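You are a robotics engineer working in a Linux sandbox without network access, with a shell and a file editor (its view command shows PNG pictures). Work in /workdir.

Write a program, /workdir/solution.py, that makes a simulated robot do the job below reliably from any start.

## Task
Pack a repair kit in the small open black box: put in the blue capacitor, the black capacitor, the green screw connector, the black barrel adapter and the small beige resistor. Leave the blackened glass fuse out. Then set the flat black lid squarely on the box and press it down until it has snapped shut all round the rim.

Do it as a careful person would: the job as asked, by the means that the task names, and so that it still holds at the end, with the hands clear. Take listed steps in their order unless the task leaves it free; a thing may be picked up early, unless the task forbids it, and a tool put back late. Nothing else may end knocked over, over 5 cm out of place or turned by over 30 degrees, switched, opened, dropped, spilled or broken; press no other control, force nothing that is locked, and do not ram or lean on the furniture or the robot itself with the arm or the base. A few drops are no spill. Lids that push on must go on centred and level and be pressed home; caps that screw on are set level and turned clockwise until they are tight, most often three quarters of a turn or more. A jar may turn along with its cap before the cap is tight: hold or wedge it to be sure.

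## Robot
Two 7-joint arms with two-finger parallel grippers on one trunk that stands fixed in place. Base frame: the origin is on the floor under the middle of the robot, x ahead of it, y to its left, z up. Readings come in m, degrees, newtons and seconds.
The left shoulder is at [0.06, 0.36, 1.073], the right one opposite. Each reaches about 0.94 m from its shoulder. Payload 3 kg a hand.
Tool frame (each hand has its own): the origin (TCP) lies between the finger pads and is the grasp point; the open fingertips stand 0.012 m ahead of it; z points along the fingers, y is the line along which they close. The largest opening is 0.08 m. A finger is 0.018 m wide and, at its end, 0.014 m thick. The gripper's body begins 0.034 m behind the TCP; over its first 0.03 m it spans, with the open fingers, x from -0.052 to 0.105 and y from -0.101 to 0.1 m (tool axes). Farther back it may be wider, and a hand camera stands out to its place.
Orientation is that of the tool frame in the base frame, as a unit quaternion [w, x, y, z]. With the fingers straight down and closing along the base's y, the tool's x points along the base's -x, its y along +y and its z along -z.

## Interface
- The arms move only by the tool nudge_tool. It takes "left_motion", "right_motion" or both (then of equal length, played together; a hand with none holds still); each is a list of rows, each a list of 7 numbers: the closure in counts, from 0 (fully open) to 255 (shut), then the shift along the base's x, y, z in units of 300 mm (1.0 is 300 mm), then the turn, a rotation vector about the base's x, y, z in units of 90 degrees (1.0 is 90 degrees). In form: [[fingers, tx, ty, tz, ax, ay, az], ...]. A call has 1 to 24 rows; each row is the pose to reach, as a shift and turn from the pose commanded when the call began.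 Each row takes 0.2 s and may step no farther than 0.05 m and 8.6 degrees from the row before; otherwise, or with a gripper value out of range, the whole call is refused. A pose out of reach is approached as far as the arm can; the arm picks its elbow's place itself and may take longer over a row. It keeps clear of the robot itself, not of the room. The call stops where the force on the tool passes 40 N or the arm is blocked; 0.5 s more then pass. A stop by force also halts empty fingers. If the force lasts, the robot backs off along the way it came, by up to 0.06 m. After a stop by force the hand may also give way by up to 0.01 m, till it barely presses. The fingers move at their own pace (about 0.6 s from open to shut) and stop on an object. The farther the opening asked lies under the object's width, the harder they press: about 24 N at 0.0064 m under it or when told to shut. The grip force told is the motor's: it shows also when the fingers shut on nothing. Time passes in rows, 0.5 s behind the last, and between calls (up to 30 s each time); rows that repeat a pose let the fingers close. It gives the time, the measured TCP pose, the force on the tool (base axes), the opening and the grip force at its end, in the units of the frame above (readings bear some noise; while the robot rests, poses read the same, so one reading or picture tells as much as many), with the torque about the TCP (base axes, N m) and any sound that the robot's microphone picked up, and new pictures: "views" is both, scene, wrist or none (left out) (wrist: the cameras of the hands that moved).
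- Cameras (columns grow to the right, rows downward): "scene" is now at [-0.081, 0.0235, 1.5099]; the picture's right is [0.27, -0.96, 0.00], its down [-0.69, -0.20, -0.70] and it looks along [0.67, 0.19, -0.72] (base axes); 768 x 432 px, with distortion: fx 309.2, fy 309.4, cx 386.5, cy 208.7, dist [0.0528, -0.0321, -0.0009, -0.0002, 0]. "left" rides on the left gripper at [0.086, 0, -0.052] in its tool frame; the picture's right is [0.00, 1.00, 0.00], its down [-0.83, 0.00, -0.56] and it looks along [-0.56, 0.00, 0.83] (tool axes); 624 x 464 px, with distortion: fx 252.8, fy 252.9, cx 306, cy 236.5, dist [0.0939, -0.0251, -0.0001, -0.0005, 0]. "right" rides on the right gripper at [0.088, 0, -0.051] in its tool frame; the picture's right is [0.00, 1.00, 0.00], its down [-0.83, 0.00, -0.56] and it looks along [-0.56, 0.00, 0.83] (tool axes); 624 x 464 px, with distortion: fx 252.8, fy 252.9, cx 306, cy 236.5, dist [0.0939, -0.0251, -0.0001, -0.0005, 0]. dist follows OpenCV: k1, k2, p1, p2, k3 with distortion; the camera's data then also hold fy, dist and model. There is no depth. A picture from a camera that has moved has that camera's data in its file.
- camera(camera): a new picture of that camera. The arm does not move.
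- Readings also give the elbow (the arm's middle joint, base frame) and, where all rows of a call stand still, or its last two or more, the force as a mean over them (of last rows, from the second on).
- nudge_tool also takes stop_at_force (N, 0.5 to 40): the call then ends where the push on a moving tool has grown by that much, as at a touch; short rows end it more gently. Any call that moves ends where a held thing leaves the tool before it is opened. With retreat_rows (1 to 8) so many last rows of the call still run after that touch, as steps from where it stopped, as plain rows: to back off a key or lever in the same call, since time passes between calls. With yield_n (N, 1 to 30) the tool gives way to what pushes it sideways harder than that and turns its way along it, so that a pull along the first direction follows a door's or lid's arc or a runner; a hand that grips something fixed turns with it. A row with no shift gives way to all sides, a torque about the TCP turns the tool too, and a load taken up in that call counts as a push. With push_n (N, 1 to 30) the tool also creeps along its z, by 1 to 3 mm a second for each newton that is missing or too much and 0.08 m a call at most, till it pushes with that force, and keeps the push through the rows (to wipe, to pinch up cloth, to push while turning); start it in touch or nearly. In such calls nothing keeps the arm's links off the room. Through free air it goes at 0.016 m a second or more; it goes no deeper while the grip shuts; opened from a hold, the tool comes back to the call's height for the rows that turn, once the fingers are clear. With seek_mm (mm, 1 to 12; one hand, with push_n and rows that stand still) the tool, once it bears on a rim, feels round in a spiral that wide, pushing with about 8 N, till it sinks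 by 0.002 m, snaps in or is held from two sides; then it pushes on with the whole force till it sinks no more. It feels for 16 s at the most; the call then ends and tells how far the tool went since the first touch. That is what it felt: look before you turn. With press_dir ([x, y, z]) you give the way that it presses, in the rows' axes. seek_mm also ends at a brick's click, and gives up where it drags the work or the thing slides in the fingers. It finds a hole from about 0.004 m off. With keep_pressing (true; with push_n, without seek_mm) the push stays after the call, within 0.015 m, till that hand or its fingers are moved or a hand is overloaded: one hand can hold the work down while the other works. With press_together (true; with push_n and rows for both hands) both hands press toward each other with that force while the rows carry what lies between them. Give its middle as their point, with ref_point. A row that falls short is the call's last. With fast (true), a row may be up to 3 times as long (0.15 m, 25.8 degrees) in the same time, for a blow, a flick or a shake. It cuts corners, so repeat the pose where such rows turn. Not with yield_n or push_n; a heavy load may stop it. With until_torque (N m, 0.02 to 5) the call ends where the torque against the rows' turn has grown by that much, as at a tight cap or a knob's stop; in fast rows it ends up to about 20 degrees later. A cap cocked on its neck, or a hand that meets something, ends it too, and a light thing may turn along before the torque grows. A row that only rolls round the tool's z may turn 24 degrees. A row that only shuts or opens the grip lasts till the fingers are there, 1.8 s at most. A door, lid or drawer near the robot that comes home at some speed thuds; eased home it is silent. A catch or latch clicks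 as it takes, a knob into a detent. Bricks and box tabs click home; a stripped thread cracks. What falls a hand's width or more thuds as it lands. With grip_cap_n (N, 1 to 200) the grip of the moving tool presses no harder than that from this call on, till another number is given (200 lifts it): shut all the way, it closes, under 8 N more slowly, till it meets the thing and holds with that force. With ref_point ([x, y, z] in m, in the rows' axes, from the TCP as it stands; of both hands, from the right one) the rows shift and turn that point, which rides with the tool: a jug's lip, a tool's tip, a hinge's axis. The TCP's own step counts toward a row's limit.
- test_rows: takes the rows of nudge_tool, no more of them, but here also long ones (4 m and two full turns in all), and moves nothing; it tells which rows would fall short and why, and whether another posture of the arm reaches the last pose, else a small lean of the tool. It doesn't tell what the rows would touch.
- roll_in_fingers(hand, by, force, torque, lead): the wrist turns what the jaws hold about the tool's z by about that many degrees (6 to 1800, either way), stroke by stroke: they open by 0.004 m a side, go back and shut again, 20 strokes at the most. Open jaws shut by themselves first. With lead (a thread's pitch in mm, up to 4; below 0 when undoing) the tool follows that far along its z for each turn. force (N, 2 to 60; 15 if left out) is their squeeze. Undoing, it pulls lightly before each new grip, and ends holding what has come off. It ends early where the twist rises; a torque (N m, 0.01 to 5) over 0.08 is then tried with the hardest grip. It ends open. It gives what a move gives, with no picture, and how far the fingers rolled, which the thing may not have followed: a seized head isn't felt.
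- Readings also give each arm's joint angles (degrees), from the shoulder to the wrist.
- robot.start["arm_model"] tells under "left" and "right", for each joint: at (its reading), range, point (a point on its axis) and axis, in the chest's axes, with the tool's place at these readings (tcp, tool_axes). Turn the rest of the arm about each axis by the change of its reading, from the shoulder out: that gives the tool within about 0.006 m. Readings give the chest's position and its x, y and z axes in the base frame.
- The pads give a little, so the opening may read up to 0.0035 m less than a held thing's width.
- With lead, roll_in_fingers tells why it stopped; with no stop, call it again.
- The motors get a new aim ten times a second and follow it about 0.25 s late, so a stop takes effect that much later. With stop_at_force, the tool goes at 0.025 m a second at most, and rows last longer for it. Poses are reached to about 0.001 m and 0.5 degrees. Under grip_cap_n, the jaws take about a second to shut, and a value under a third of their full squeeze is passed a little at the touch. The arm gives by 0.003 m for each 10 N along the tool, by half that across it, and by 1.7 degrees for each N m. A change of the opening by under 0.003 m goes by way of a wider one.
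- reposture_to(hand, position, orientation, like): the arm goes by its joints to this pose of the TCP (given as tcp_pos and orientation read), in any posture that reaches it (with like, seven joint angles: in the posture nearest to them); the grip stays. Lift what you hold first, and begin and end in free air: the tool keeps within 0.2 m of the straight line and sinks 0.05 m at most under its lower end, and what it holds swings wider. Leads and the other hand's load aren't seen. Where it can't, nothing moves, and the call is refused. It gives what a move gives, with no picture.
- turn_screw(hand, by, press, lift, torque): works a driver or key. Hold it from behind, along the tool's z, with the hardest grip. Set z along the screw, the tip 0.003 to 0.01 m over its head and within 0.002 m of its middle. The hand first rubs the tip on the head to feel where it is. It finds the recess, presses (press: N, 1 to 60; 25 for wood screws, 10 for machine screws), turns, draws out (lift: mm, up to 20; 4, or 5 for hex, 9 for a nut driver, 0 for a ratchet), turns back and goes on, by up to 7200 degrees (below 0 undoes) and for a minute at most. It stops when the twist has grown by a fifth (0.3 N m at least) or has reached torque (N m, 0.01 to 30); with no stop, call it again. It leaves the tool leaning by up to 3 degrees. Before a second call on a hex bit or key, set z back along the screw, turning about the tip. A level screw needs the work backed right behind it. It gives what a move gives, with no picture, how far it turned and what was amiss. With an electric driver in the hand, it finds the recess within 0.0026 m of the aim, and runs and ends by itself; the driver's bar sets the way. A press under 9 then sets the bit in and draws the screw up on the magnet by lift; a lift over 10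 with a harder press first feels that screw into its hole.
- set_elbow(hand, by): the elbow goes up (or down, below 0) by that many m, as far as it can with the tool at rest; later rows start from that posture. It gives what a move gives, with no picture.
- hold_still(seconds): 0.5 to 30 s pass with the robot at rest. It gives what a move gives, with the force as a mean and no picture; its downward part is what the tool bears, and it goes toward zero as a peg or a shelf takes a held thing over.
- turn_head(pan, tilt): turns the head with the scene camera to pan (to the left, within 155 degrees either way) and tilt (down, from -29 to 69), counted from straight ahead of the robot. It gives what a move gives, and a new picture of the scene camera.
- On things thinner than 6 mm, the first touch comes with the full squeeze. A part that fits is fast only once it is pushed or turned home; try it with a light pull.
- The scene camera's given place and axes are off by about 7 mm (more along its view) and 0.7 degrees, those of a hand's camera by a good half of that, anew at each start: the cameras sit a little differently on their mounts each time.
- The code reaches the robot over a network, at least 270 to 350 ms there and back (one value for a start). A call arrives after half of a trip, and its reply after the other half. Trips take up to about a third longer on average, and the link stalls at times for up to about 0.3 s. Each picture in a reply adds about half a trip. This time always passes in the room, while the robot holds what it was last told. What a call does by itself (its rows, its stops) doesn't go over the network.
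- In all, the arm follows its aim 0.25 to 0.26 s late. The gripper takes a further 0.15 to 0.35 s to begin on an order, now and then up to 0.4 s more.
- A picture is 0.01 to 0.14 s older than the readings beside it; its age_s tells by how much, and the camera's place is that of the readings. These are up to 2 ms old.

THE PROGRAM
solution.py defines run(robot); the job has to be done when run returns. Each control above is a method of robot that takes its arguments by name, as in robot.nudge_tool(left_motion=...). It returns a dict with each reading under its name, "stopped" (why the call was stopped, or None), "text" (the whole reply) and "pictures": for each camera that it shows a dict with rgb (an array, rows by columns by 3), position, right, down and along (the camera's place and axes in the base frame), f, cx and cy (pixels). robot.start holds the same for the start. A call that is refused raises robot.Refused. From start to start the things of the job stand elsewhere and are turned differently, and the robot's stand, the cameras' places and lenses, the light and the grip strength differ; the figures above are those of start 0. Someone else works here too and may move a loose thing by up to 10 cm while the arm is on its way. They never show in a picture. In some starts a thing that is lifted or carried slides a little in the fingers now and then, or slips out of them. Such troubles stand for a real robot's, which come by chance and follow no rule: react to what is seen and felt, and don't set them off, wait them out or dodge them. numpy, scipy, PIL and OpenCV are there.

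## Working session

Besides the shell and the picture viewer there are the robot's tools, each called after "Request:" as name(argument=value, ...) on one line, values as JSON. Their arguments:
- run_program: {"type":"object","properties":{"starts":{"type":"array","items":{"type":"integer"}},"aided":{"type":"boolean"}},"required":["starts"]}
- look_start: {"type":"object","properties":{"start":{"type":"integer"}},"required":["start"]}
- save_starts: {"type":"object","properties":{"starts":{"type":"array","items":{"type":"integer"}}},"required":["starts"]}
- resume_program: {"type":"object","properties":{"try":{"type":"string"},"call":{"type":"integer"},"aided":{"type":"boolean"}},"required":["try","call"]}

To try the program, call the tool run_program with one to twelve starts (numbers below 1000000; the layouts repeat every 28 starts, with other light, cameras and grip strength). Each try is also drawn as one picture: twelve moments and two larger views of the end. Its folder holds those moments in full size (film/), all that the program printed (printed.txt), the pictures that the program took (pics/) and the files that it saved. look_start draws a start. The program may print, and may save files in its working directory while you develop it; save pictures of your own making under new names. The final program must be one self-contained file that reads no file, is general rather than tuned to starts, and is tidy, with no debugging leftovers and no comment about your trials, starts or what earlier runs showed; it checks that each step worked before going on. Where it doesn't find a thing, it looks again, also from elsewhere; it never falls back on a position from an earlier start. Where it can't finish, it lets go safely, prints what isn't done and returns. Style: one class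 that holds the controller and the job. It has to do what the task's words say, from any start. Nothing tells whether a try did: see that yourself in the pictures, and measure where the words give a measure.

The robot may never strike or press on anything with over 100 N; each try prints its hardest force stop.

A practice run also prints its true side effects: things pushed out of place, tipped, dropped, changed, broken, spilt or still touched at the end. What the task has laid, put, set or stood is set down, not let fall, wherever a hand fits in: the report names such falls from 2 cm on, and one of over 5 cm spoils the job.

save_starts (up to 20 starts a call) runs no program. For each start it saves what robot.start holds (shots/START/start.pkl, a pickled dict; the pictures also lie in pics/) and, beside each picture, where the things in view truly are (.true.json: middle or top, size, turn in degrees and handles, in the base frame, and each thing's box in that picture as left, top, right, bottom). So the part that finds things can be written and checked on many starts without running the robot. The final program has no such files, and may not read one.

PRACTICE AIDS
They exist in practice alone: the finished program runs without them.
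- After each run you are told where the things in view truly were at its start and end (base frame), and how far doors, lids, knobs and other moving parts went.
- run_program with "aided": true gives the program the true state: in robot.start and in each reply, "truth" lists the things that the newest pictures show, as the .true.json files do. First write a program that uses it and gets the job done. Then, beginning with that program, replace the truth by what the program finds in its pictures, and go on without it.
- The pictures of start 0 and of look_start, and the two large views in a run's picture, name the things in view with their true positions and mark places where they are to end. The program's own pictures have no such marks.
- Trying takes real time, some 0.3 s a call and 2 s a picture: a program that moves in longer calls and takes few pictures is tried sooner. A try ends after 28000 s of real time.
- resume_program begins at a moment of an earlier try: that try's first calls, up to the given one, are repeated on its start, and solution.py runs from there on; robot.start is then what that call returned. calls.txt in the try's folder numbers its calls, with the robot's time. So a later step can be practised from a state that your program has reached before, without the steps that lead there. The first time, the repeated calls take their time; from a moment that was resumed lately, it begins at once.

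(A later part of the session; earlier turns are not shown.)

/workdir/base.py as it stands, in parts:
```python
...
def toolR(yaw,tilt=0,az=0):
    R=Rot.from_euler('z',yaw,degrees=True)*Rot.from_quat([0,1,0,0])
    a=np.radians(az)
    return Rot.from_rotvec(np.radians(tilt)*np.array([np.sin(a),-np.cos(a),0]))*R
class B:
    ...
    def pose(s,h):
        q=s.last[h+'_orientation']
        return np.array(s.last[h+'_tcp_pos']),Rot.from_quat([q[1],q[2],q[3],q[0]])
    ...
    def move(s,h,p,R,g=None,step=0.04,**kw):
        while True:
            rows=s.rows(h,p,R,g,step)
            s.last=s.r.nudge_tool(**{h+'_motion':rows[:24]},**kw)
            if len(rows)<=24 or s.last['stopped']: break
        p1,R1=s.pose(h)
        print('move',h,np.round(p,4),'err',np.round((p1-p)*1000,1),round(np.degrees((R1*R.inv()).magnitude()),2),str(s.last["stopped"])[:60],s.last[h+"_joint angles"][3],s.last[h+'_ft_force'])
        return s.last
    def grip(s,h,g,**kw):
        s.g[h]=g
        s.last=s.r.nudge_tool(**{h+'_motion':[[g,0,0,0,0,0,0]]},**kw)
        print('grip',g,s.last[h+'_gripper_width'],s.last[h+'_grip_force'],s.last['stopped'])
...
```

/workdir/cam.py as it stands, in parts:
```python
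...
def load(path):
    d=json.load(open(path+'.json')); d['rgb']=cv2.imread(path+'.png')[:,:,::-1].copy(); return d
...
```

Request:
run_program(starts=[8,36,64,4,32,60,45,42], aided=true)

```text
start 8: the program ran to its end; ended at 113 s after 73 calls; force stops 1, the hardest at 40 N; side effects: none; picture: runs/013_start8/film.png
truly, at the start (base frame, m): capacitor middle [0.7, 0.137, 0.748], turned 0.0 degrees; project box middle [0.583, -0.014, 0.756], turned 111.0 degrees; capacitor middle [0.79, 0.138, 0.748], turned 0.0 degrees; screw connector middle [0.631, 0.119, 0.745], turned 49.0 degrees; barrel adapter middle [0.66, -0.088, 0.746], turned 0.0 degrees; small resistor middle [0.741, 0.286, 0.744], turned 13.0 degrees; project box lid middle [0.75, -0.17, 0.744], turned 0.0 degrees; blackened fuse middle [0.88, -0.08, 0.743], turned 0.0 degrees; microfibre cloth middle [0.761, 0.471, 0.743]
truly, at the end (base frame, m): capacitor middle [0.7, 0.137, 0.748], turned 0.0 degrees; project box middle [0.584, -0.014, 0.756], turned 111.0 degrees; capacitor middle [0.79, 0.138, 0.748], turned 0.0 degrees; screw connector middle [0.631, 0.119, 0.745], turned 49.0 degrees; barrel adapter middle [0.66, -0.088, 0.746], turned 0.0 degrees; small resistor middle [0.741, 0.286, 0.744], turned 13.0 degrees; project box lid middle [0.584, -0.014, 0.779], turned 112.0 degrees; microfibre cloth middle [0.761, 0.471, 0.743]
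0 above (-0.9, 0.4, 0.0, 0.785)
set 0.7907 (0.0, 0.0, 0.0, 0.779)
free (-0.4, -0.9, 1.0, 0.779)
HEARD [] ['heard: snap'] 0.7906 2.2
[(0,24),(0,24),(0,26),(0,26),(-1,14),(1,14),(2,6),'SNAP',(1,6),(4,6),(4,5),(6,5),(6,5),(8,5),(8,5),(10,5),(11,5),(12,5),(15,4),(15,3),(15,3),(17,4),(17,4),(20,4),(18,4),(19,4),(20,4),(21,4),(23,4),(24,4),(24,3)]
end (0.0, 0.0, 1.0, 0.779)

start 36: the program ran to its end; ended at 109 s after 73 calls; force stops 0; side effects: none; picture: runs/013_start36/film.png
truly, at the start (base frame, m): capacitor middle [0.7, 0.137, 0.748], turned 0.0 degrees; project box middle [0.583, -0.014, 0.756], turned 111.0 degrees; capacitor middle [0.79, 0.138, 0.748], turned 0.0 degrees; screw connector middle [0.631, 0.119, 0.745], turned 49.0 degrees; barrel adapter middle [0.66, -0.088, 0.746], turned 0.0 degrees; small resistor middle [0.741, 0.286, 0.744], turned 13.0 degrees; project box lid middle [0.75, -0.17, 0.744], turned 0.0 degrees; blackened fuse middle [0.88, -0.08, 0.743], turned 0.0 degrees
truly, at the end (base frame, m): capacitor middle [0.7, 0.137, 0.748], turned 0.0 degrees; project box middle [0.583, -0.016, 0.756], turned 111.0 degrees; capacitor middle [0.79, 0.138, 0.748], turned 0.0 degrees; screw connector middle [0.631, 0.119, 0.745], turned 49.0 degrees; barrel adapter middle [0.66, -0.088, 0.746], turned 0.0 degrees; small resistor middle [0.741, 0.286, 0.744], turned 13.0 degrees; project box lid middle [0.583, -0.016, 0.778], turned 111.0 degrees; microfibre cloth middle [0.761, 0.471, 0.743]
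0 above (0.6, -1.3, 0.0, 0.784)
set 0.7914 (0.0, 0.0, 1.0, 0.779)
free (0.0, 0.0, 1.0, 0.779)
HEARD [] ['heard: snap'] 0.7894 12.1
[(0,31),(0,31),(0,20),(1,20),(0,9),(1,6),(3,5),(3,5),(5,5),(4,6),(7,5),(9,6),(10,5),(10,4),(12,3),(12,-6),'SNAP',(13,-6),(13,-6),(16,-6),(16,-7),(19,-7),(18,-7),(20,-7),(20,-7),(20,-7),(20,-7),(23,-7),(22,-7),(25,-8),(28,-8)]
end (0.0, 0.0, 0.0, 0.778)

start 64: the program ran to its end; ended at 118 s after 72 calls; force stops 0; side effects: none; picture: runs/013_start64/film.png
truly, at the start (base frame, m): capacitor middle [0.7, 0.137, 0.748], turned 0.0 degrees; project box middle [0.583, -0.014, 0.756], turned 111.0 degrees; capacitor middle [0.79, 0.138, 0.748], turned 0.0 degrees; screw connector middle [0.631, 0.119, 0.745], turned 49.0 degrees; barrel adapter middle [0.66, -0.088, 0.746], turned 0.0 degrees; small resistor middle [0.741, 0.286, 0.744], turned 13.0 degrees; project box lid middle [0.75, -0.17, 0.744], turned 0.0 degrees; microfibre cloth middle [0.761, 0.471, 0.743]; blackened fuse middle [0.88, -0.08, 0.743], turned 0.0 degrees
truly, at the end (base frame, m): capacitor middle [0.7, 0.137, 0.748], turned 0.0 degrees; project box middle [0.585, -0.016, 0.756], turned 112.0 degrees; capacitor middle [0.79, 0.138, 0.748], turned 0.0 degrees; screw connector middle [0.631, 0.119, 0.745], turned 49.0 degrees; barrel adapter middle [0.66, -0.088, 0.746], turned 0.0 degrees; small resistor middle [0.741, 0.286, 0.744], turned 13.0 degrees; project box lid middle [0.585, -0.016, 0.779], turned 115.0 degrees; blackened fuse middle [0.88, -0.08, 0.743], turned 0.0 degrees; microfibre cloth middle [0.761, 0.471, 0.743]
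0 above (-0.9, 0.4, 0.0, 0.786)
set 0.7908 (-0.9, 0.4, 0.0, 0.779)
free (-0.4, -0.9, 3.0, 0.779)
HEARD [] ['heard: snap'] 0.7906 0.8
[(0,23),(0,15),(1,6),'SNAP',(3,6),(5,6),(4,6),(5,6),(6,6),(6,6),(8,6),(10,6),(12,6),(14,6),(14,7),(16,6),(16,6),(15,6),(16,6),(20,3),(19,3),(19,3),(23,5),(24,4),(26,4),(25,5),(27,4),(26,4),(29,4),(32,4)]
end (0.0, 0.0, 3.0, 0.779)

start 4: the program ran to its end; ended at 109 s after 73 calls; force stops 0; side effects: none; picture: runs/013_start4/film.png
truly, at the start (base frame, m): capacitor middle [0.7, 0.187, 0.748], turned 0.0 degrees; project box middle [0.566, -0.04, 0.756], turned -175.0 degrees; capacitor middle [0.79, 0.188, 0.748], turned 0.0 degrees; screw connector middle [0.797, 0.234, 0.745], turned 89.0 degrees; barrel adapter middle [0.66, -0.038, 0.746], turned 0.0 degrees; small resistor middle [0.645, 0.212, 0.744], turned 79.0 degrees; project box lid middle [0.75, -0.12, 0.744], turned 0.0 degrees; blackened fuse middle [0.88, -0.03, 0.743], turned 0.0 degrees
truly, at the end (base frame, m): capacitor middle [0.7, 0.187, 0.748], turned 0.0 degrees; project box middle [0.568, -0.039, 0.756], turned -175.0 degrees; capacitor middle [0.79, 0.188, 0.748], turned 0.0 degrees; screw connector middle [0.797, 0.234, 0.745], turned 89.0 degrees; barrel adapter middle [0.66, -0.038, 0.746], turned 0.0 degrees; small resistor middle [0.645, 0.212, 0.744], turned 79.0 degrees; project box lid middle [0.568, -0.039, 0.778], turned 5.0 degrees; blackened fuse middle [0.88, -0.03, 0.743], turned 0.0 degrees; microfibre cloth middle [0.761, 0.521, 0.743]
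0 above (0.0, 0.0, 179.0, 0.785)
set 0.791 (0.0, 0.0, 180.0, 0.779)
free (0.0, 0.0, 180.0, 0.779)
HEARD [] ['heard: snap'] 0.7894 12.4
[(-1,18),(1,17),(0,8),(0,8),(3,7),(3,7),(6,6),(4,6),(6,5),(7,5),(9,5),(11,5),(10,5),(12,4),(12,4),(12,-6),'SNAP',(14,-6),(15,-6),(16,-7),(18,-4),(18,-4),(18,-4),(20,-7),(21,-7),(24,-7),(24,-7),(23,-7),(25,-7),(26,-8),(29,-8)]
end (0.0, 0.0, 180.0, 0.778)

start 32: the program ran to its end; ended at 112 s after 73 calls; force stops 0; side effects: none; picture: runs/013_start32/film.png
truly, at the start (base frame, m): capacitor middle [0.7, 0.187, 0.748], turned 0.0 degrees; project box middle [0.566, -0.04, 0.756], turned -175.0 degrees; capacitor middle [0.79, 0.188, 0.748], turned 0.0 degrees; screw connector middle [0.797, 0.234, 0.745], turned 89.0 degrees; barrel adapter middle [0.66, -0.038, 0.746], turned 0.0 degrees; small resistor middle [0.645, 0.212, 0.744], turned 79.0 degrees; project box lid middle [0.75, -0.12, 0.744], turned 0.0 degrees
truly, at the end (base frame, m): capacitor middle [0.7, 0.187, 0.748], turned 0.0 degrees; project box middle [0.567, -0.04, 0.756], turned -175.0 degrees; capacitor middle [0.79, 0.188, 0.748], turned 0.0 degrees; screw connector middle [0.797, 0.234, 0.745], turned 89.0 degrees; barrel adapter middle [0.66, -0.038, 0.746], turned 0.0 degrees; small resistor middle [0.645, 0.212, 0.744], turned 79.0 degrees; project box lid middle [0.569, -0.04, 0.779], turned 5.0 degrees; blackened fuse middle [0.88, -0.03, 0.743], turned 0.0 degrees; microfibre cloth middle [0.761, 0.521, 0.743]
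0 above (-0.9, 1.1, 180.0, 0.786)
set 0.7911 (-2.0, 0.2, 180.0, 0.779)
free (-2.0, 0.2, 180.0, 0.779)
HEARD [] ['heard: snap'] 0.7907 -0.3
[(-1,17),(0,17),(0,7),'SNAP',(2,6),(3,6),(4,6),(4,6),(6,5),(8,5),(11,5),(11,8),(12,8),(12,8),(13,8),(13,8),(17,7),(16,7),(18,5),(18,5),(18,5),(22,5),(24,5),(23,5),(24,5),(25,5),(24,5),(25,5),(26,5),(29,5),(30,5)]
end (-2.0, 0.2, 180.0, 0.779)

start 60: the program ran to its end; ended at 109 s after 73 calls; force stops 0; side effects: none; picture: runs/013_start60/film.png
truly, at the start (base frame, m): capacitor middle [0.7, 0.187, 0.748], turned 0.0 degrees; project box middle [0.566, -0.04, 0.756], turned -175.0 degrees; capacitor middle [0.79, 0.188, 0.748], turned 0.0 degrees; screw connector middle [0.797, 0.234, 0.745], turned 89.0 degrees; barrel adapter middle [0.66, -0.038, 0.746], turned 0.0 degrees; small resistor middle [0.645, 0.212, 0.744], turned 79.0 degrees; project box lid middle [0.75, -0.12, 0.744], turned 0.0 degrees; microfibre cloth middle [0.761, 0.521, 0.743]
truly, at the end (base frame, m): capacitor middle [0.7, 0.187, 0.748], turned 0.0 degrees; project box middle [0.566, -0.041, 0.756], turned -175.0 degrees; capacitor middle [0.79, 0.188, 0.748], turned 0.0 degrees; screw connector middle [0.797, 0.234, 0.745], turned 89.0 degrees; barrel adapter middle [0.66, -0.038, 0.746], turned 0.0 degrees; small resistor middle [0.645, 0.212, 0.744], turned 79.0 degrees; project box lid middle [0.566, -0.04, 0.779], turned 5.0 degrees; blackened fuse middle [0.88, -0.03, 0.743], turned 0.0 degrees; microfibre cloth middle [0.761, 0.521, 0.743]
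0 above (0.0, 0.0, 180.0, 0.786)
set 0.7911 (-0.1, -1.0, 180.0, 0.779)
free (-0.1, -1.0, 180.0, 0.779)
HEARD [] ['heard: snap'] 0.7907 -0.2
[(0,27),(0,26),(1,16),(0,16),(0,16),(0,7),'SNAP',(2,7),(5,6),(6,6),(6,6),(8,6),(10,6),(11,5),(12,5),(15,4),(14,4),(14,5),(17,5),(16,5),(18,5),(20,5),(19,5),(21,5),(23,5),(24,5),(24,4),(26,3),(27,3),(28,3),(29,3)]
end (-0.1, -1.0, 180.0, 0.779)

start 45: the program ran to its end; ended at 109 s after 73 calls; force stops 0; side effects: none; picture: runs/013_start45/film.png
truly, at the start (base frame, m): capacitor middle [0.75, 0.187, 0.748], turned 0.0 degrees; project box middle [0.603, -0.005, 0.756], turned 171.0 degrees; capacitor middle [0.84, 0.188, 0.748], turned 0.0 degrees; screw connector middle [0.658, -0.101, 0.745], turned 177.0 degrees; barrel adapter middle [0.71, -0.038, 0.746], turned 0.0 degrees; small resistor middle [0.668, 0.186, 0.744], turned 163.0 degrees; project box lid middle [0.8, -0.12, 0.744], turned 0.0 degrees; blackened fuse middle [0.93, -0.03, 0.743], turned 0.0 degrees
truly, at the end (base frame, m): capacitor middle [0.75, 0.187, 0.748], turned 0.0 degrees; project box middle [0.604, -0.003, 0.756], turned 171.0 degrees; capacitor middle [0.84, 0.188, 0.748], turned 0.0 degrees; screw connector middle [0.658, -0.101, 0.745], turned 177.0 degrees; barrel adapter middle [0.71, -0.038, 0.746], turned 0.0 degrees; small resistor middle [0.668, 0.186, 0.744], turned 163.0 degrees; project box lid middle [0.604, -0.003, 0.778], turned -9.0 degrees; blackened fuse middle [0.93, -0.03, 0.743], turned 0.0 degrees; microfibre cloth middle [0.811, 0.521, 0.743]
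0 above (-0.8, -1.1, 180.0, 0.785)
set 0.7911 (0.0, 0.0, 180.0, 0.779)
free (0.0, 0.0, 180.0, 0.779)
HEARD [] ['heard: snap'] 0.7894 15.1
[(0,28),(-1,17),(0,7),(0,7),(2,5),(4,5),(5,5),(6,5),(7,5),(7,5),(8,5),(10,4),(10,4),(12,4),(14,2),(14,2),(15,-6),'SNAP',(14,-6),(15,-6),(16,-6),(17,-7),(19,-7),(18,-7),(21,-7),(21,-7),(23,-7),(24,-7),(23,-7),(25,-7),(25,-6)]
end (0.0, 0.0, 180.0, 0.778)

start 42: the program ran to its end; ended at 111 s after 73 calls; force stops 0; side effects: none; picture: runs/013_start42/film.png
truly, at the start (base frame, m): capacitor middle [0.7, 0.137, 0.748], turned 0.0 degrees; project box middle [0.578, 0.028, 0.756], turned 108.0 degrees; capacitor middle [0.79, 0.138, 0.748], turned 0.0 degrees; screw connector middle [0.777, 0.025, 0.745], turned 0.0 degrees; barrel adapter middle [0.66, -0.088, 0.746], turned 0.0 degrees; small resistor middle [0.537, 0.201, 0.744], turned 0.0 degrees; project box lid middle [0.75, -0.17, 0.744], turned 0.0 degrees; microfibre cloth middle [0.761, 0.471, 0.743]; blackened fuse middle [0.88, -0.08, 0.743], turned 0.0 degrees
truly, at the end (base frame, m): capacitor middle [0.7, 0.137, 0.748], turned 0.0 degrees; project box middle [0.578, 0.029, 0.756], turned 108.0 degrees; capacitor middle [0.79, 0.138, 0.748], turned 0.0 degrees; screw connector middle [0.777, 0.025, 0.745], turned 0.0 degrees; barrel adapter middle [0.66, -0.088, 0.746], turned 0.0 degrees; small resistor middle [0.537, 0.201, 0.744], turned 0.0 degrees; project box lid middle [0.578, 0.029, 0.778], turned 108.0 degrees; blackened fuse middle [0.88, -0.08, 0.743], turned 0.0 degrees; microfibre cloth middle [0.761, 0.471, 0.743]
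0 above (-1.0, 0.3, 0.0, 0.785)
set 0.7909 (-1.0, 0.3, 0.0, 0.779)
free (-1.0, 0.3, 0.0, 0.779)
HEARD [] ['heard: snap'] 0.7894 15.3
[(0,30),(0,18),(0,18),(0,10),(0,10),(2,7),(2,7),(4,7),(7,6),(6,6),(8,6),(8,4),(10,3),(10,3),(13,2),(12,2),(14,3),(13,3),(15,-6),'SNAP',(16,-7),(16,-7),(16,-6),(17,-6),(20,-6),(20,-6),(22,-6),(22,-7),(25,-7),(26,-7),(26,-8)]
end (0.0, 0.0, 0.0, 0.778)
```

```bash
cd /workdir && cat > e11.py <<'E'
import io,contextlib
def run(robot):
  out=[]
  with contextlib.redirect_stdout(io.StringIO()):
    b=B(robot); Z=np.array([0,0,1.]); h='right'
    nt=robot.nudge_tool
    def heard(r,tag=''):
        hl=[l for l in r['text'].split('\n') if 'heard' in l]
        if hl: out.append(('HEARD',tag,hl,r['right_tcp_pos'][2],r['right_ft_force'][2]))
        if r['stopped'] and 'stop_at' not in tag: out.append(('STOP',r['stopped'],r['right_tcp_pos'],r['right_joint angles'],r['clock']))
        return r
    class W:
        def __getattr__(s,k): return getattr(robot,k)
        def nudge_tool(s,**k): return heard(nt(**k),str([x for x in k if x!='right_motion']))
    b.r=W()
    b.move('left',[0.5,0.42,0.98],toolR(0))
    b.move(h,[0.62,-0.1,0.9],toolR(60),g=130); b.move(h,[0.7,-0.05,0.88],toolR(120))
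    def th(n):
        t=b.th(n,'scene') or b.th(n,h)
        return np.array(t[0]['centre'])*[1,1,0],t[0]['yaw'],t[0]
    def U(y): return np.array([np.cos(np.radians(y)),np.sin(np.radians(y)),0])
    def exact(p,R,**k):
        b.move(h,p,R,**k); b.last=robot.hold_still(seconds=0.5); b.move(h,p,R); b.last=robot.hold_still(seconds=0.5)
    def rel():
        lc,ly,lt=th('project box lid'); bc,by,bt=th('project box')
        return round(float((lc-bc)@U(by)*1000),1),round(float((lc-bc)@U(by+90)*1000),1),(ly-by+90)%180-90,lt['centre'][2]
    rng=np.random.default_rng(int(robot.start['pictures']['right']['f']*10)); err=np.r_[rng.uniform(-2,2,2),0]/1000; dy=rng.uniform(-2,2)
    lc,ly,lt=th('project box lid'); z=0.7562
    ty=ly
    k=lc-0.025*U(ly)
    b.move(h,k+0.84*Z,toolR(ty),g=130)
    lc,ly,lt=th('project box lid'); k=lc-0.025*U(ly)
    exact(k+0.82*Z,toolR(ty)); exact(k+z*Z,toolR(ty),step=0.015); b.grip(h,255)
    p0,R0=b.pose(h); off=R0.inv().apply(lc-p0*[1,1,0]); 
    b.move(h,p0*[1,1,0]+0.805*Z,R0)
    bc,by,_=th('project box'); d=(by-ly+45)%180-45
    R=toolR(ty+d+dy); p=bc-R.apply(off)*[1,1,0]
    b.move(h,(p+p0*[1,1,0])/2+0.805*Z,toolR(ty+d/2))
    b.move(h,p+0.805*Z,R); bc,by,_=th('project box'); p=bc-R.apply(off)*[1,1,0]+err
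    exact(p+0.797*Z,R); out.append((np.round(err[:2]*1000,1),'above',rel()))
    b.move(h,p+0.785*Z,R,step=0.0006,stop_at_force=2); out.append(('set',b.pose(h)[0][2],rel())); zs=[]
    for f in (8,16,24):
        b.last=b.r.nudge_tool(right_motion=[[255,0,0,0,0,0,0]]*8,push_n=f); zs.append((round(b.last['right_ft_force'][2]),float(b.pose(h)[0][2])))
    out.append((zs,rel()))
    b.move(h,b.pose(h)[0]+0.014*Z,b.pose(h)[1],step=0.003); out.append((b.last['right_ft_force'],b.pose(h)[0][2]))
    b.grip(h,130); b.move(h,p+0.82*Z,R); bc,by,_=th('project box')
    q=bc+0.02*U(ly+d)
    b.move(h,q+0.805*Z,R,g=255); b.move(h,q+0.795*Z,R); b.move(h,q+0.783*Z,R,step=0.001,stop_at_force=2); zs=[b.pose(h)[0][2]]
    b.last=b.r.nudge_tool(right_motion=[[255,0,0,0,0,0,0]]*8,push_n=20); zs.append(b.pose(h)[0][2])
    b.move(h,b.pose(h)[0]+0.05*Z,R); out.append(('end',*zs,rel()))
  for o in out: print(*o)
E
cat base.py e11.py > solution.py
```

```text
(no output)
```

Request:
run_program(starts=[8,36,64,4,32,60,45,42], aided=true)

```text
start 8: the program ran to its end; ended at 64 s after 45 calls; force stops 0; side effects: none; picture: runs/014_start8/film.png
truly, at the start (base frame, m): capacitor middle [0.7, 0.137, 0.748], turned 0.0 degrees; project box middle [0.583, -0.014, 0.756], turned 111.0 degrees; capacitor middle [0.79, 0.138, 0.748], turned 0.0 degrees; screw connector middle [0.631, 0.119, 0.745], turned 49.0 degrees; barrel adapter middle [0.66, -0.088, 0.746], turned 0.0 degrees; small resistor middle [0.741, 0.286, 0.744], turned 13.0 degrees; project box lid middle [0.75, -0.17, 0.744], turned 0.0 degrees; blackened fuse middle [0.88, -0.08, 0.743], turned 0.0 degrees; microfibre cloth middle [0.761, 0.471, 0.743]
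truly, at the end (base frame, m): capacitor middle [0.7, 0.137, 0.748], turned 0.0 degrees; project box middle [0.586, -0.015, 0.756], turned 111.0 degrees; capacitor middle [0.79, 0.138, 0.748], turned 0.0 degrees; screw connector middle [0.631, 0.119, 0.745], turned 49.0 degrees; barrel adapter middle [0.66, -0.088, 0.746], turned 0.0 degrees; small resistor middle [0.741, 0.286, 0.744], turned 13.0 degrees; project box lid middle [0.586, -0.015, 0.778], turned 109.0 degrees; microfibre cloth middle [0.761, 0.471, 0.743]
[0.2 1.8] above (0.0, 0.0, -2.0, 0.786)
set 0.7909 (0.0, 0.0, -2.0, 0.779)
HEARD ['push_n'] ['heard: snap'] 0.7893 15.7
[(8, 0.7906), (16, 0.7893), (23, 0.7894)] (0.0, 0.0, -1.0, 0.778)
[-0.1, 0.3, -0.5] 0.792
end 0.7894 0.7892 (0.0, 0.0, -2.0, 0.778)

start 36: the program did not end by itself; ended at 24576 s after 16165 calls; force stops 1, the hardest at 40 N; side effects: project box tipped; project box on the floor; project box/cap on the floor; project box was pushed out of place; picture: runs/014_start36/film.png
truly, at the start (base frame, m): capacitor middle [0.7, 0.137, 0.748], turned 0.0 degrees; project box middle [0.583, -0.014, 0.756], turned 111.0 degrees; capacitor middle [0.79, 0.138, 0.748], turned 0.0 degrees; screw connector middle [0.631, 0.119, 0.745], turned 49.0 degrees; barrel adapter middle [0.66, -0.088, 0.746], turned 0.0 degrees; small resistor middle [0.741, 0.286, 0.744], turned 13.0 degrees; project box lid middle [0.75, -0.17, 0.744], turned 0.0 degrees; blackened fuse middle [0.88, -0.08, 0.743], turned 0.0 degrees
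truly, at the end (base frame, m): capacitor middle [0.7, 0.137, 0.748], turned 0.0 degrees; project box middle [0.168, -0.426, 0.016], turned -111.0 degrees; capacitor middle [0.79, 0.138, 0.748], turned 0.0 degrees; screw connector middle [0.631, 0.119, 0.745], turned 49.0 degrees; barrel adapter middle [0.66, -0.088, 0.746], turned 0.0 degrees; small resistor middle [0.741, 0.286, 0.744], turned 13.0 degrees; microfibre cloth middle [0.761, 0.471, 0.743]

start 64: the program ran to its end; ended at 77 s after 45 calls; force stops 1, the hardest at 40 N; side effects: none; picture: runs/014_start64/film.png
truly, at the start (base frame, m): capacitor middle [0.7, 0.137, 0.748], turned 0.0 degrees; project box middle [0.583, -0.014, 0.756], turned 111.0 degrees; capacitor middle [0.79, 0.138, 0.748], turned 0.0 degrees; screw connector middle [0.631, 0.119, 0.745], turned 49.0 degrees; barrel adapter middle [0.66, -0.088, 0.746], turned 0.0 degrees; small resistor middle [0.741, 0.286, 0.744], turned 13.0 degrees; project box lid middle [0.75, -0.17, 0.744], turned 0.0 degrees; microfibre cloth middle [0.761, 0.471, 0.743]; blackened fuse middle [0.88, -0.08, 0.743], turned 0.0 degrees
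truly, at the end (base frame, m): capacitor middle [0.7, 0.137, 0.748], turned 0.0 degrees; project box middle [0.577, 0.013, 0.756], turned 110.0 degrees; capacitor middle [0.79, 0.138, 0.748], turned 0.0 degrees; screw connector middle [0.631, 0.119, 0.745], turned 49.0 degrees; barrel adapter middle [0.66, -0.088, 0.746], turned 0.0 degrees; small resistor middle [0.741, 0.286, 0.744], turned 13.0 degrees; project box lid middle [0.751, -0.171, 0.744], turned 0.0 degrees; blackened fuse middle [0.88, -0.08, 0.743], turned 0.0 degrees; microfibre cloth middle [0.761, 0.471, 0.743]
STOP stopped in row 1 (right hand): the force on the tool passed its limit at 40 N (the readings are from after the stop); the commanded pose is now the measured one [0.7251, -0.1708, 0.7571] [16.2, 50.7, -0.4, 90.1, 0.6, 39.2, 15.5] 24.9
[0.2 1.8] above (-206.8, -100.6, 69.0, 0.744)
set 0.7847 (-206.8, -100.6, 69.0, 0.744)
[(-1, 0.7577), (14, 0.7564), (24, 0.7564)] (-207.0, -98.4, 69.0, 0.744)
[-0.4, -0.6, -1.8] 0.7583
end 0.7824 0.7563 (-232.4, -100.6, 70.0, 0.744)

start 4: the program ran to its end; ended at 61 s after 45 calls; force stops 0; side effects: none; picture: runs/014_start4/film.png
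truly, at the start (base frame, m): capacitor middle [0.7, 0.187, 0.748], turned 0.0 degrees; project box middle [0.566, -0.04, 0.756], turned -175.0 degrees; capacitor middle [0.79, 0.188, 0.748], turned 0.0 degrees; screw connector middle [0.797, 0.234, 0.745], turned 89.0 degrees; barrel adapter middle [0.66, -0.038, 0.746], turned 0.0 degrees; small resistor middle [0.645, 0.212, 0.744], turned 79.0 degrees; project box lid middle [0.75, -0.12, 0.744], turned 0.0 degrees; blackened fuse middle [0.88, -0.03, 0.743], turned 0.0 degrees
truly, at the end (base frame, m): capacitor middle [0.7, 0.187, 0.748], turned 0.0 degrees; project box middle [0.567, -0.038, 0.756], turned -176.0 degrees; capacitor middle [0.79, 0.188, 0.748], turned 0.0 degrees; screw connector middle [0.797, 0.234, 0.745], turned 89.0 degrees; barrel adapter middle [0.66, -0.038, 0.746], turned 0.0 degrees; small resistor middle [0.645, 0.212, 0.744], turned 79.0 degrees; project box lid middle [0.567, -0.038, 0.778], turned 3.0 degrees; blackened fuse middle [0.88, -0.03, 0.743], turned 0.0 degrees; microfibre cloth middle [0.761, 0.521, 0.743]
[0.2 1.8] above (-1.2, -1.9, -2.0, 0.785)
set 0.7908 (0.0, 0.0, -1.0, 0.779)
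HEARD ['push_n'] ['heard: snap'] 0.7896 14.4
[(8, 0.7905), (14, 0.7896), (25, 0.7893)] (0.0, 0.0, -1.0, 0.778)
[-0.1, -0.1, -0.6] 0.7913
end 0.7895 0.7894 (0.0, 0.0, -1.0, 0.778)

start 32: the program ran to its end; ended at 65 s after 45 calls; force stops 0; side effects: none; picture: runs/014_start32/film.png
truly, at the start (base frame, m): capacitor middle [0.7, 0.187, 0.748], turned 0.0 degrees; project box middle [0.566, -0.04, 0.756], turned -175.0 degrees; capacitor middle [0.79, 0.188, 0.748], turned 0.0 degrees; screw connector middle [0.797, 0.234, 0.745], turned 89.0 degrees; barrel adapter middle [0.66, -0.038, 0.746], turned 0.0 degrees; small resistor middle [0.645, 0.212, 0.744], turned 79.0 degrees; project box lid middle [0.75, -0.12, 0.744], turned 0.0 degrees
truly, at the end (base frame, m): capacitor middle [0.7, 0.187, 0.748], turned 0.0 degrees; project box middle [0.567, -0.04, 0.756], turned -175.0 degrees; capacitor middle [0.79, 0.188, 0.748], turned 0.0 degrees; screw connector middle [0.797, 0.234, 0.745], turned 89.0 degrees; barrel adapter middle [0.66, -0.038, 0.746], turned 0.0 degrees; small resistor middle [0.645, 0.212, 0.744], turned 79.0 degrees; project box lid middle [0.571, -0.039, 0.777], turned 4.0 degrees; blackened fuse middle [0.88, -0.03, 0.743], turned 0.0 degrees; microfibre cloth middle [0.761, 0.521, 0.743]
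[0.2 1.8] above (-2.2, -1.8, -2.0, 0.786)
set 0.7894 (-3.1, -0.7, -2.0, 0.778)
[(8, 0.7892), (16, 0.789), (26, 0.7887)] (-4.2, -1.6, -2.0, 0.777)
[-0.8, 0.9, -0.4] 0.7903
HEARD [] ['heard: snap'] 0.7904 -0.7
end 0.7893 0.7891 (-4.1, -0.6, -1.0, 0.777)

start 60: the program ran to its end; ended at 61 s after 45 calls; force stops 0; side effects: none; picture: runs/014_start60/film.png
truly, at the start (base frame, m): capacitor middle [0.7, 0.187, 0.748], turned 0.0 degrees; project box middle [0.566, -0.04, 0.756], turned -175.0 degrees; capacitor middle [0.79, 0.188, 0.748], turned 0.0 degrees; screw connector middle [0.797, 0.234, 0.745], turned 89.0 degrees; barrel adapter middle [0.66, -0.038, 0.746], turned 0.0 degrees; small resistor middle [0.645, 0.212, 0.744], turned 79.0 degrees; project box lid middle [0.75, -0.12, 0.744], turned 0.0 degrees; microfibre cloth middle [0.761, 0.521, 0.743]
truly, at the end (base frame, m): capacitor middle [0.7, 0.187, 0.748], turned 0.0 degrees; project box middle [0.567, -0.039, 0.756], turned -175.0 degrees; capacitor middle [0.79, 0.188, 0.748], turned 0.0 degrees; screw connector middle [0.797, 0.234, 0.745], turned 89.0 degrees; barrel adapter middle [0.66, -0.038, 0.746], turned 0.0 degrees; small resistor middle [0.645, 0.212, 0.744], turned 79.0 degrees; project box lid middle [0.567, -0.039, 0.778], turned 3.0 degrees; blackened fuse middle [0.88, -0.03, 0.743], turned 0.0 degrees; microfibre cloth middle [0.761, 0.521, 0.743]
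[0.2 1.8] above (-0.2, -2.0, -1.0, 0.786)
set 0.7908 (0.0, 0.0, -1.0, 0.779)
HEARD ['push_n'] ['heard: snap'] 0.7894 16.6
[(8, 0.7904), (17, 0.7894), (23, 0.7893)] (0.0, 0.0, -2.0, 0.778)
[0.4, -0.4, 0.3] 0.7916
end 0.7896 0.7894 (0.0, 0.0, -2.0, 0.778)

start 45: the program ran to its end; ended at 70 s after 45 calls; force stops 1, the hardest at 40 N; side effects: none; picture: runs/014_start45/film.png
truly, at the start (base frame, m): capacitor middle [0.75, 0.187, 0.748], turned 0.0 degrees; project box middle [0.603, -0.005, 0.756], turned 171.0 degrees; capacitor middle [0.84, 0.188, 0.748], turned 0.0 degrees; screw connector middle [0.658, -0.101, 0.745], turned 177.0 degrees; barrel adapter middle [0.71, -0.038, 0.746], turned 0.0 degrees; small resistor middle [0.668, 0.186, 0.744], turned 163.0 degrees; project box lid middle [0.8, -0.12, 0.744], turned 0.0 degrees; blackened fuse middle [0.93, -0.03, 0.743], turned 0.0 degrees
truly, at the end (base frame, m): capacitor middle [0.75, 0.187, 0.748], turned 0.0 degrees; project box middle [0.632, -0.009, 0.756], turned 169.0 degrees; capacitor middle [0.84, 0.188, 0.748], turned 0.0 degrees; screw connector middle [0.658, -0.101, 0.745], turned 177.0 degrees; barrel adapter middle [0.71, -0.038, 0.746], turned 0.0 degrees; small resistor middle [0.668, 0.186, 0.744], turned 163.0 degrees; project box lid middle [0.801, -0.12, 0.744], turned 0.0 degrees; blackened fuse middle [0.93, -0.03, 0.743], turned 0.0 degrees; microfibre cloth middle [0.811, 0.521, 0.743]
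STOP stopped in row 1 (right hand): the force on the tool passed its limit at 40 N (the readings are from after the stop); the commanded pose is now the measured one [0.7747, -0.1205, 0.7563] [19.0, 62.4, -0.7, 67.5, 0.8, 50.1, 18.1] 24.2
[0.2 1.8] above (-213.6, 82.6, 9.0, 0.744)
set 0.7845 (-213.6, 82.6, 9.0, 0.744)
[(1, 0.7581), (14, 0.7563), (22, 0.7563)] (-212.7, 83.8, 9.0, 0.744)
[-0.3, 0.4, 0.6] 0.7589
end 0.7821 0.756 (-187.1, 76.7, 11.0, 0.744)

start 42: the program ran to its end; ended at 64 s after 45 calls; force stops 0; side effects: none; picture: runs/014_start42/film.png
truly, at the start (base frame, m): capacitor middle [0.7, 0.137, 0.748], turned 0.0 degrees; project box middle [0.578, 0.028, 0.756], turned 108.0 degrees; capacitor middle [0.79, 0.138, 0.748], turned 0.0 degrees; screw connector middle [0.777, 0.025, 0.745], turned 0.0 degrees; barrel adapter middle [0.66, -0.088, 0.746], turned 0.0 degrees; small resistor middle [0.537, 0.201, 0.744], turned 0.0 degrees; project box lid middle [0.75, -0.17, 0.744], turned 0.0 degrees; microfibre cloth middle [0.761, 0.471, 0.743]; blackened fuse middle [0.88, -0.08, 0.743], turned 0.0 degrees
truly, at the end (base frame, m): capacitor middle [0.7, 0.137, 0.748], turned 0.0 degrees; project box middle [0.577, 0.028, 0.756], turned 108.0 degrees; capacitor middle [0.79, 0.138, 0.748], turned 0.0 degrees; screw connector middle [0.777, 0.025, 0.745], turned 0.0 degrees; barrel adapter middle [0.66, -0.088, 0.746], turned 0.0 degrees; small resistor middle [0.537, 0.201, 0.744], turned 0.0 degrees; project box lid middle [0.579, 0.031, 0.777], turned 106.0 degrees; blackened fuse middle [0.88, -0.08, 0.743], turned 0.0 degrees; microfibre cloth middle [0.761, 0.471, 0.743]
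[0.2 1.8] above (1.0, -0.3, -2.0, 0.786)
set 0.791 (1.6, -1.6, -2.0, 0.779)
[(8, 0.7907), (13, 0.7891), (23, 0.789)] (2.5, -1.9, -2.0, 0.777)
[0.7, 0.8, 0.5] 0.7901
HEARD ['stop_at_force'] ['heard: snap'] 0.7893 0.2
end 0.7893 0.7891 (2.2, -2.8, -2.0, 0.777)
```

```bash
cd /workdir; for s in 36 64 45 8; do echo "== $s"; sed -n 9,24p runs/014_start$s/calls.txt | tr '\n' ';'; echo; done; sed -n 24,60p runs/014_start36/calls.txt | tr '\n' ';'; ls runs/014_start36 runs/014_start36/film runs/014_start64/film; du -sh runs
```

```text
== 36
9 15.4 s nudge_tool;10 16.8 s hold_still;11 18.6 s nudge_tool;12 19.9 s hold_still;13 20.9 s nudge_tool;14 22.2 s hold_still;15 23.6 s nudge_tool;16 24.9 s nudge_tool;17 25.1 s camera;18 27.5 s nudge_tool;19 29.8 s nudge_tool;20 30.1 s camera;21 31.8 s nudge_tool;22 33.1 s hold_still;23 34.2 s nudge_tool;24 35.5 s hold_still;
== 64
9 16.1 s nudge_tool;10 17.5 s hold_still;11 19.5 s nudge_tool;12 20.9 s hold_still;13 22.1 s nudge_tool;14 23.5 s hold_still;15 24.9 s nudge_tool;16 26.8 s nudge_tool;17 27.4 s camera;18 29.9 s nudge_tool;19 32.2 s nudge_tool;20 32.5 s camera;21 33.9 s nudge_tool;22 35.4 s hold_still;23 36.7 s nudge_tool;24 38.1 s hold_still;
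== 45
9 16.0 s nudge_tool;10 17.5 s hold_still;11 19.3 s nudge_tool;12 20.6 s hold_still;13 21.6 s nudge_tool;14 23.0 s hold_still;15 24.2 s nudge_tool;16 26.0 s nudge_tool;17 26.3 s camera;18 27.8 s nudge_tool;19 29.3 s nudge_tool;20 29.6 s camera;21 30.8 s nudge_tool;22 32.1 s hold_still;23 33.1 s nudge_tool;24 34.5 s hold_still;
== 8
9 16.1 s nudge_tool;10 17.5 s hold_still;11 19.4 s nudge_tool;12 20.7 s hold_still;13 21.8 s nudge_tool;14 23.1 s hold_still;15 24.6 s nudge_tool;16 25.9 s nudge_tool;17 26.2 s camera;18 28.7 s nudge_tool;19 31.0 s nudge_tool;20 31.4 s camera;21 32.6 s nudge_tool;22 34.0 s hold_still;23 35.0 s nudge_tool;24 36.4 s hold_still;
24 35.5 s hold_still;25 35.8 s camera;26 36.2 s camera;27 40.6 s nudge_tool;28 40.9 s camera;29 41.4 s camera;30 44.0 s nudge_tool;31 46.4 s nudge_tool;32 47.7 s nudge_tool;33 48.0 s camera;34 48.5 s camera;35 50.5 s nudge_tool;36 51.7 s nudge_tool;37 53.1 s nudge_tool;38 53.4 s camera;39 56.8 s nudge_tool;40 58.0 s nudge_tool;41 59.9 s nudge_tool;42 61.7 s nudge_tool;43 63.3 s nudge_tool;44 64.9 s nudge_tool;45 66.8 s nudge_tool;46 68.6 s nudge_tool;47 70.0 s nudge_tool;48 72.2 s nudge_tool;49 73.8 s nudge_tool;50 76.1 s nudge_tool;51 78.1 s nudge_tool;52 80.3 s nudge_tool;53 86.1 s nudge_tool;54 88.3 s nudge_tool;55 89.7 s nudge_tool;56 91.3 s nudge_tool;57 93.0 s nudge_tool;58 94.6 s nudge_tool;59 96.0 s nudge_tool;60 97.9 s nudge_tool;runs/014_start36:
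calls.txt
film
film.png
pics
printed.txt
solution.py

runs/014_start36/film:
00_0s.png
01_390s.png
02_1381s.png
03_2575s.png
04_4778s.png
05_6507s.png
06_7993s.png
07_10880s.png
08_14807s.png
09_18183s.png
10_21210s.png
11_24576s.png

runs/014_start64/film:
00_0s.png
01_8s.png
02_18s.png
03_27s.png
04_38s.png
05_39s.png
06_45s.png
07_51s.png
08_54s.png
09_64s.png
10_76s.png
11_77s.png
362M	runs
```

View /workdir/runs/014_start64/film.png

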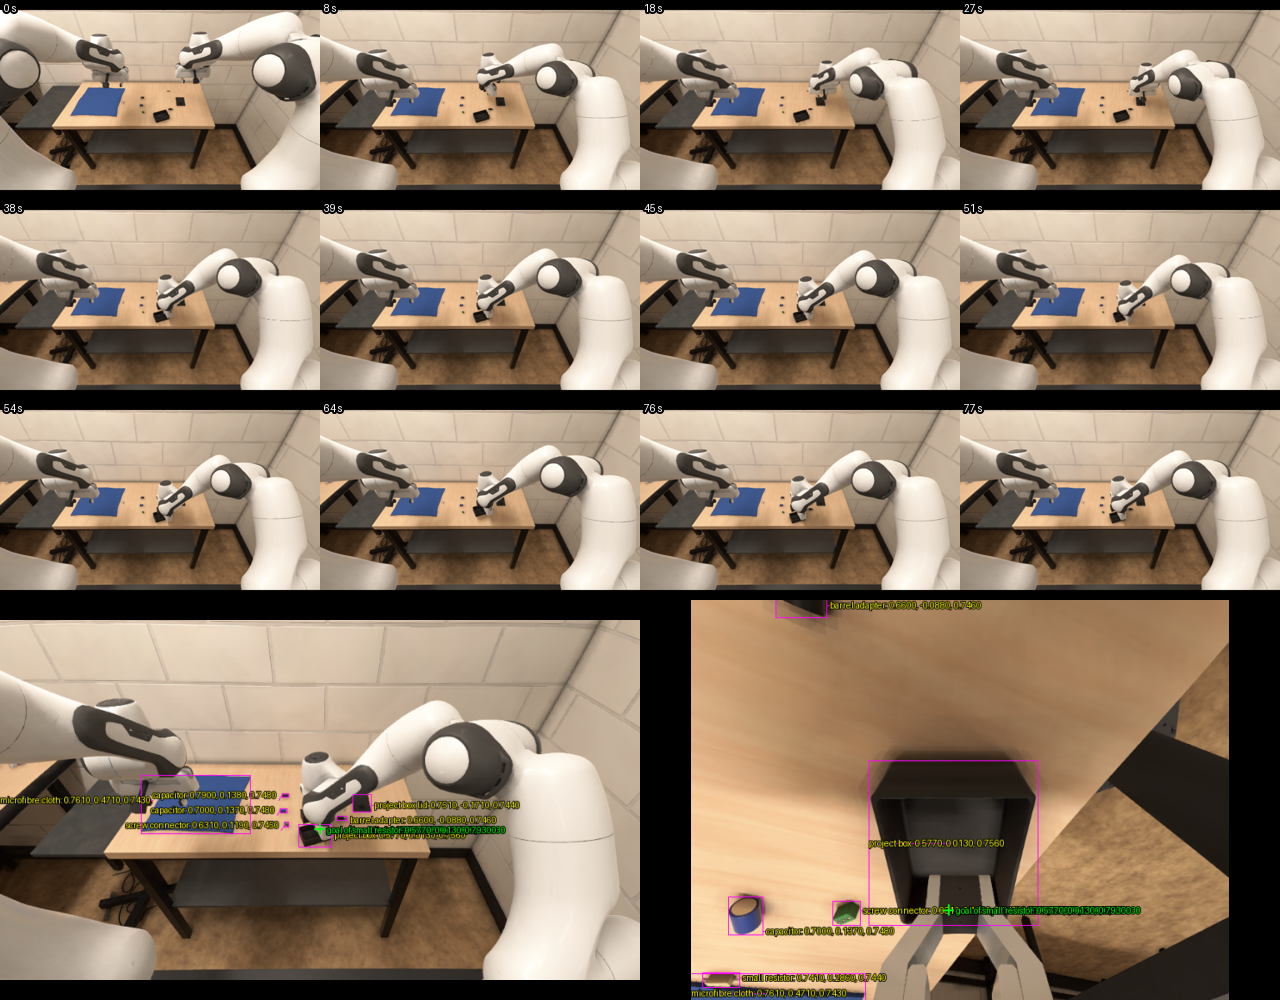

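```bash
cd /workdir && rm -rf runs/014_start36 runs/01[0-4]_*/pics runs/01[0-4]_*/film && cat > p1.py <<'E'
from cal1 import *
ims=[]
for d in ('1','7','13','26'):
    L=pickle.load(open(f'runs/008_start{d}/log.pkl','rb')); row=[]
    for r in L:
        if (r['tag'],r['hand']) not in (('survey','left'),('small resistor','left'),('small resistor','right')): continue
        rgb=cv2.GaussianBlur(r['pic']['rgb'].astype(np.float32),(0,0),1.0); lg=np.log(rgb+8)
        a=lg[...,1]-lg[...,0]; b=lg[...,2]-lg[...,1]
        warm=(a<-0.06)&(b<-0.06)&(rgb.mean(2)>70)
        a0,b0=np.median(a[warm]),np.median(b[warm])
        c=(a-a0)-a0/b0*(b-b0)
        print(d,r['tag'],round(a0,3),round(b0,3),np.percentile(c[warm],[1,10,50,90,99]).round(3),np.percentile(rgb.mean(2)[warm],[1,10,50,90,99]).round())
        row+=[r['pic']['rgb'][...,::-1] if r['tag']!='survey' else None,cv2.applyColorMap(np.clip(c*1000+100,0,255).astype(np.uint8),cv2.COLORMAP_TURBO)]
    row=[x for x in row if x is not None]
    if len(row)==3: ims.append(np.hstack(row))
cv2.imwrite('tmp/a.png',np.vstack(ims[:3]))
E
timeout 100 python3 p1.py
```

```text
1 survey -0.188 -0.245 [-0.025 -0.013 -0.001  0.01   0.02 ] [ 88. 125. 165. 194. 214.]
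1 small resistor -0.189 -0.247 [-0.027 -0.016 -0.003  0.011  0.023] [ 75. 112. 134. 173. 181.]
7 survey -0.203 -0.245 [-0.018 -0.008  0.001  0.015  0.043] [ 91. 128. 175. 190. 204.]
7 small resistor -0.195 -0.233 [-0.022 -0.013 -0.001  0.013  0.026] [ 85. 115. 154. 174. 183.]
13 survey -0.151 -0.193 [-0.015 -0.008  0.001  0.014  0.038] [ 90. 125. 163. 178. 190.]
13 small resistor -0.155 -0.204 [-0.023 -0.012  0.001  0.021  0.04 ] [ 82. 126. 153. 175. 185.]
26 survey -0.184 -0.258 [-0.019 -0.007  0.003  0.017  0.036] [ 85. 119. 192. 203. 216.]
26 small resistor -0.183 -0.255 [-0.016 -0.008  0.002  0.016  0.029] [ 96. 140. 181. 201. 213.]
```

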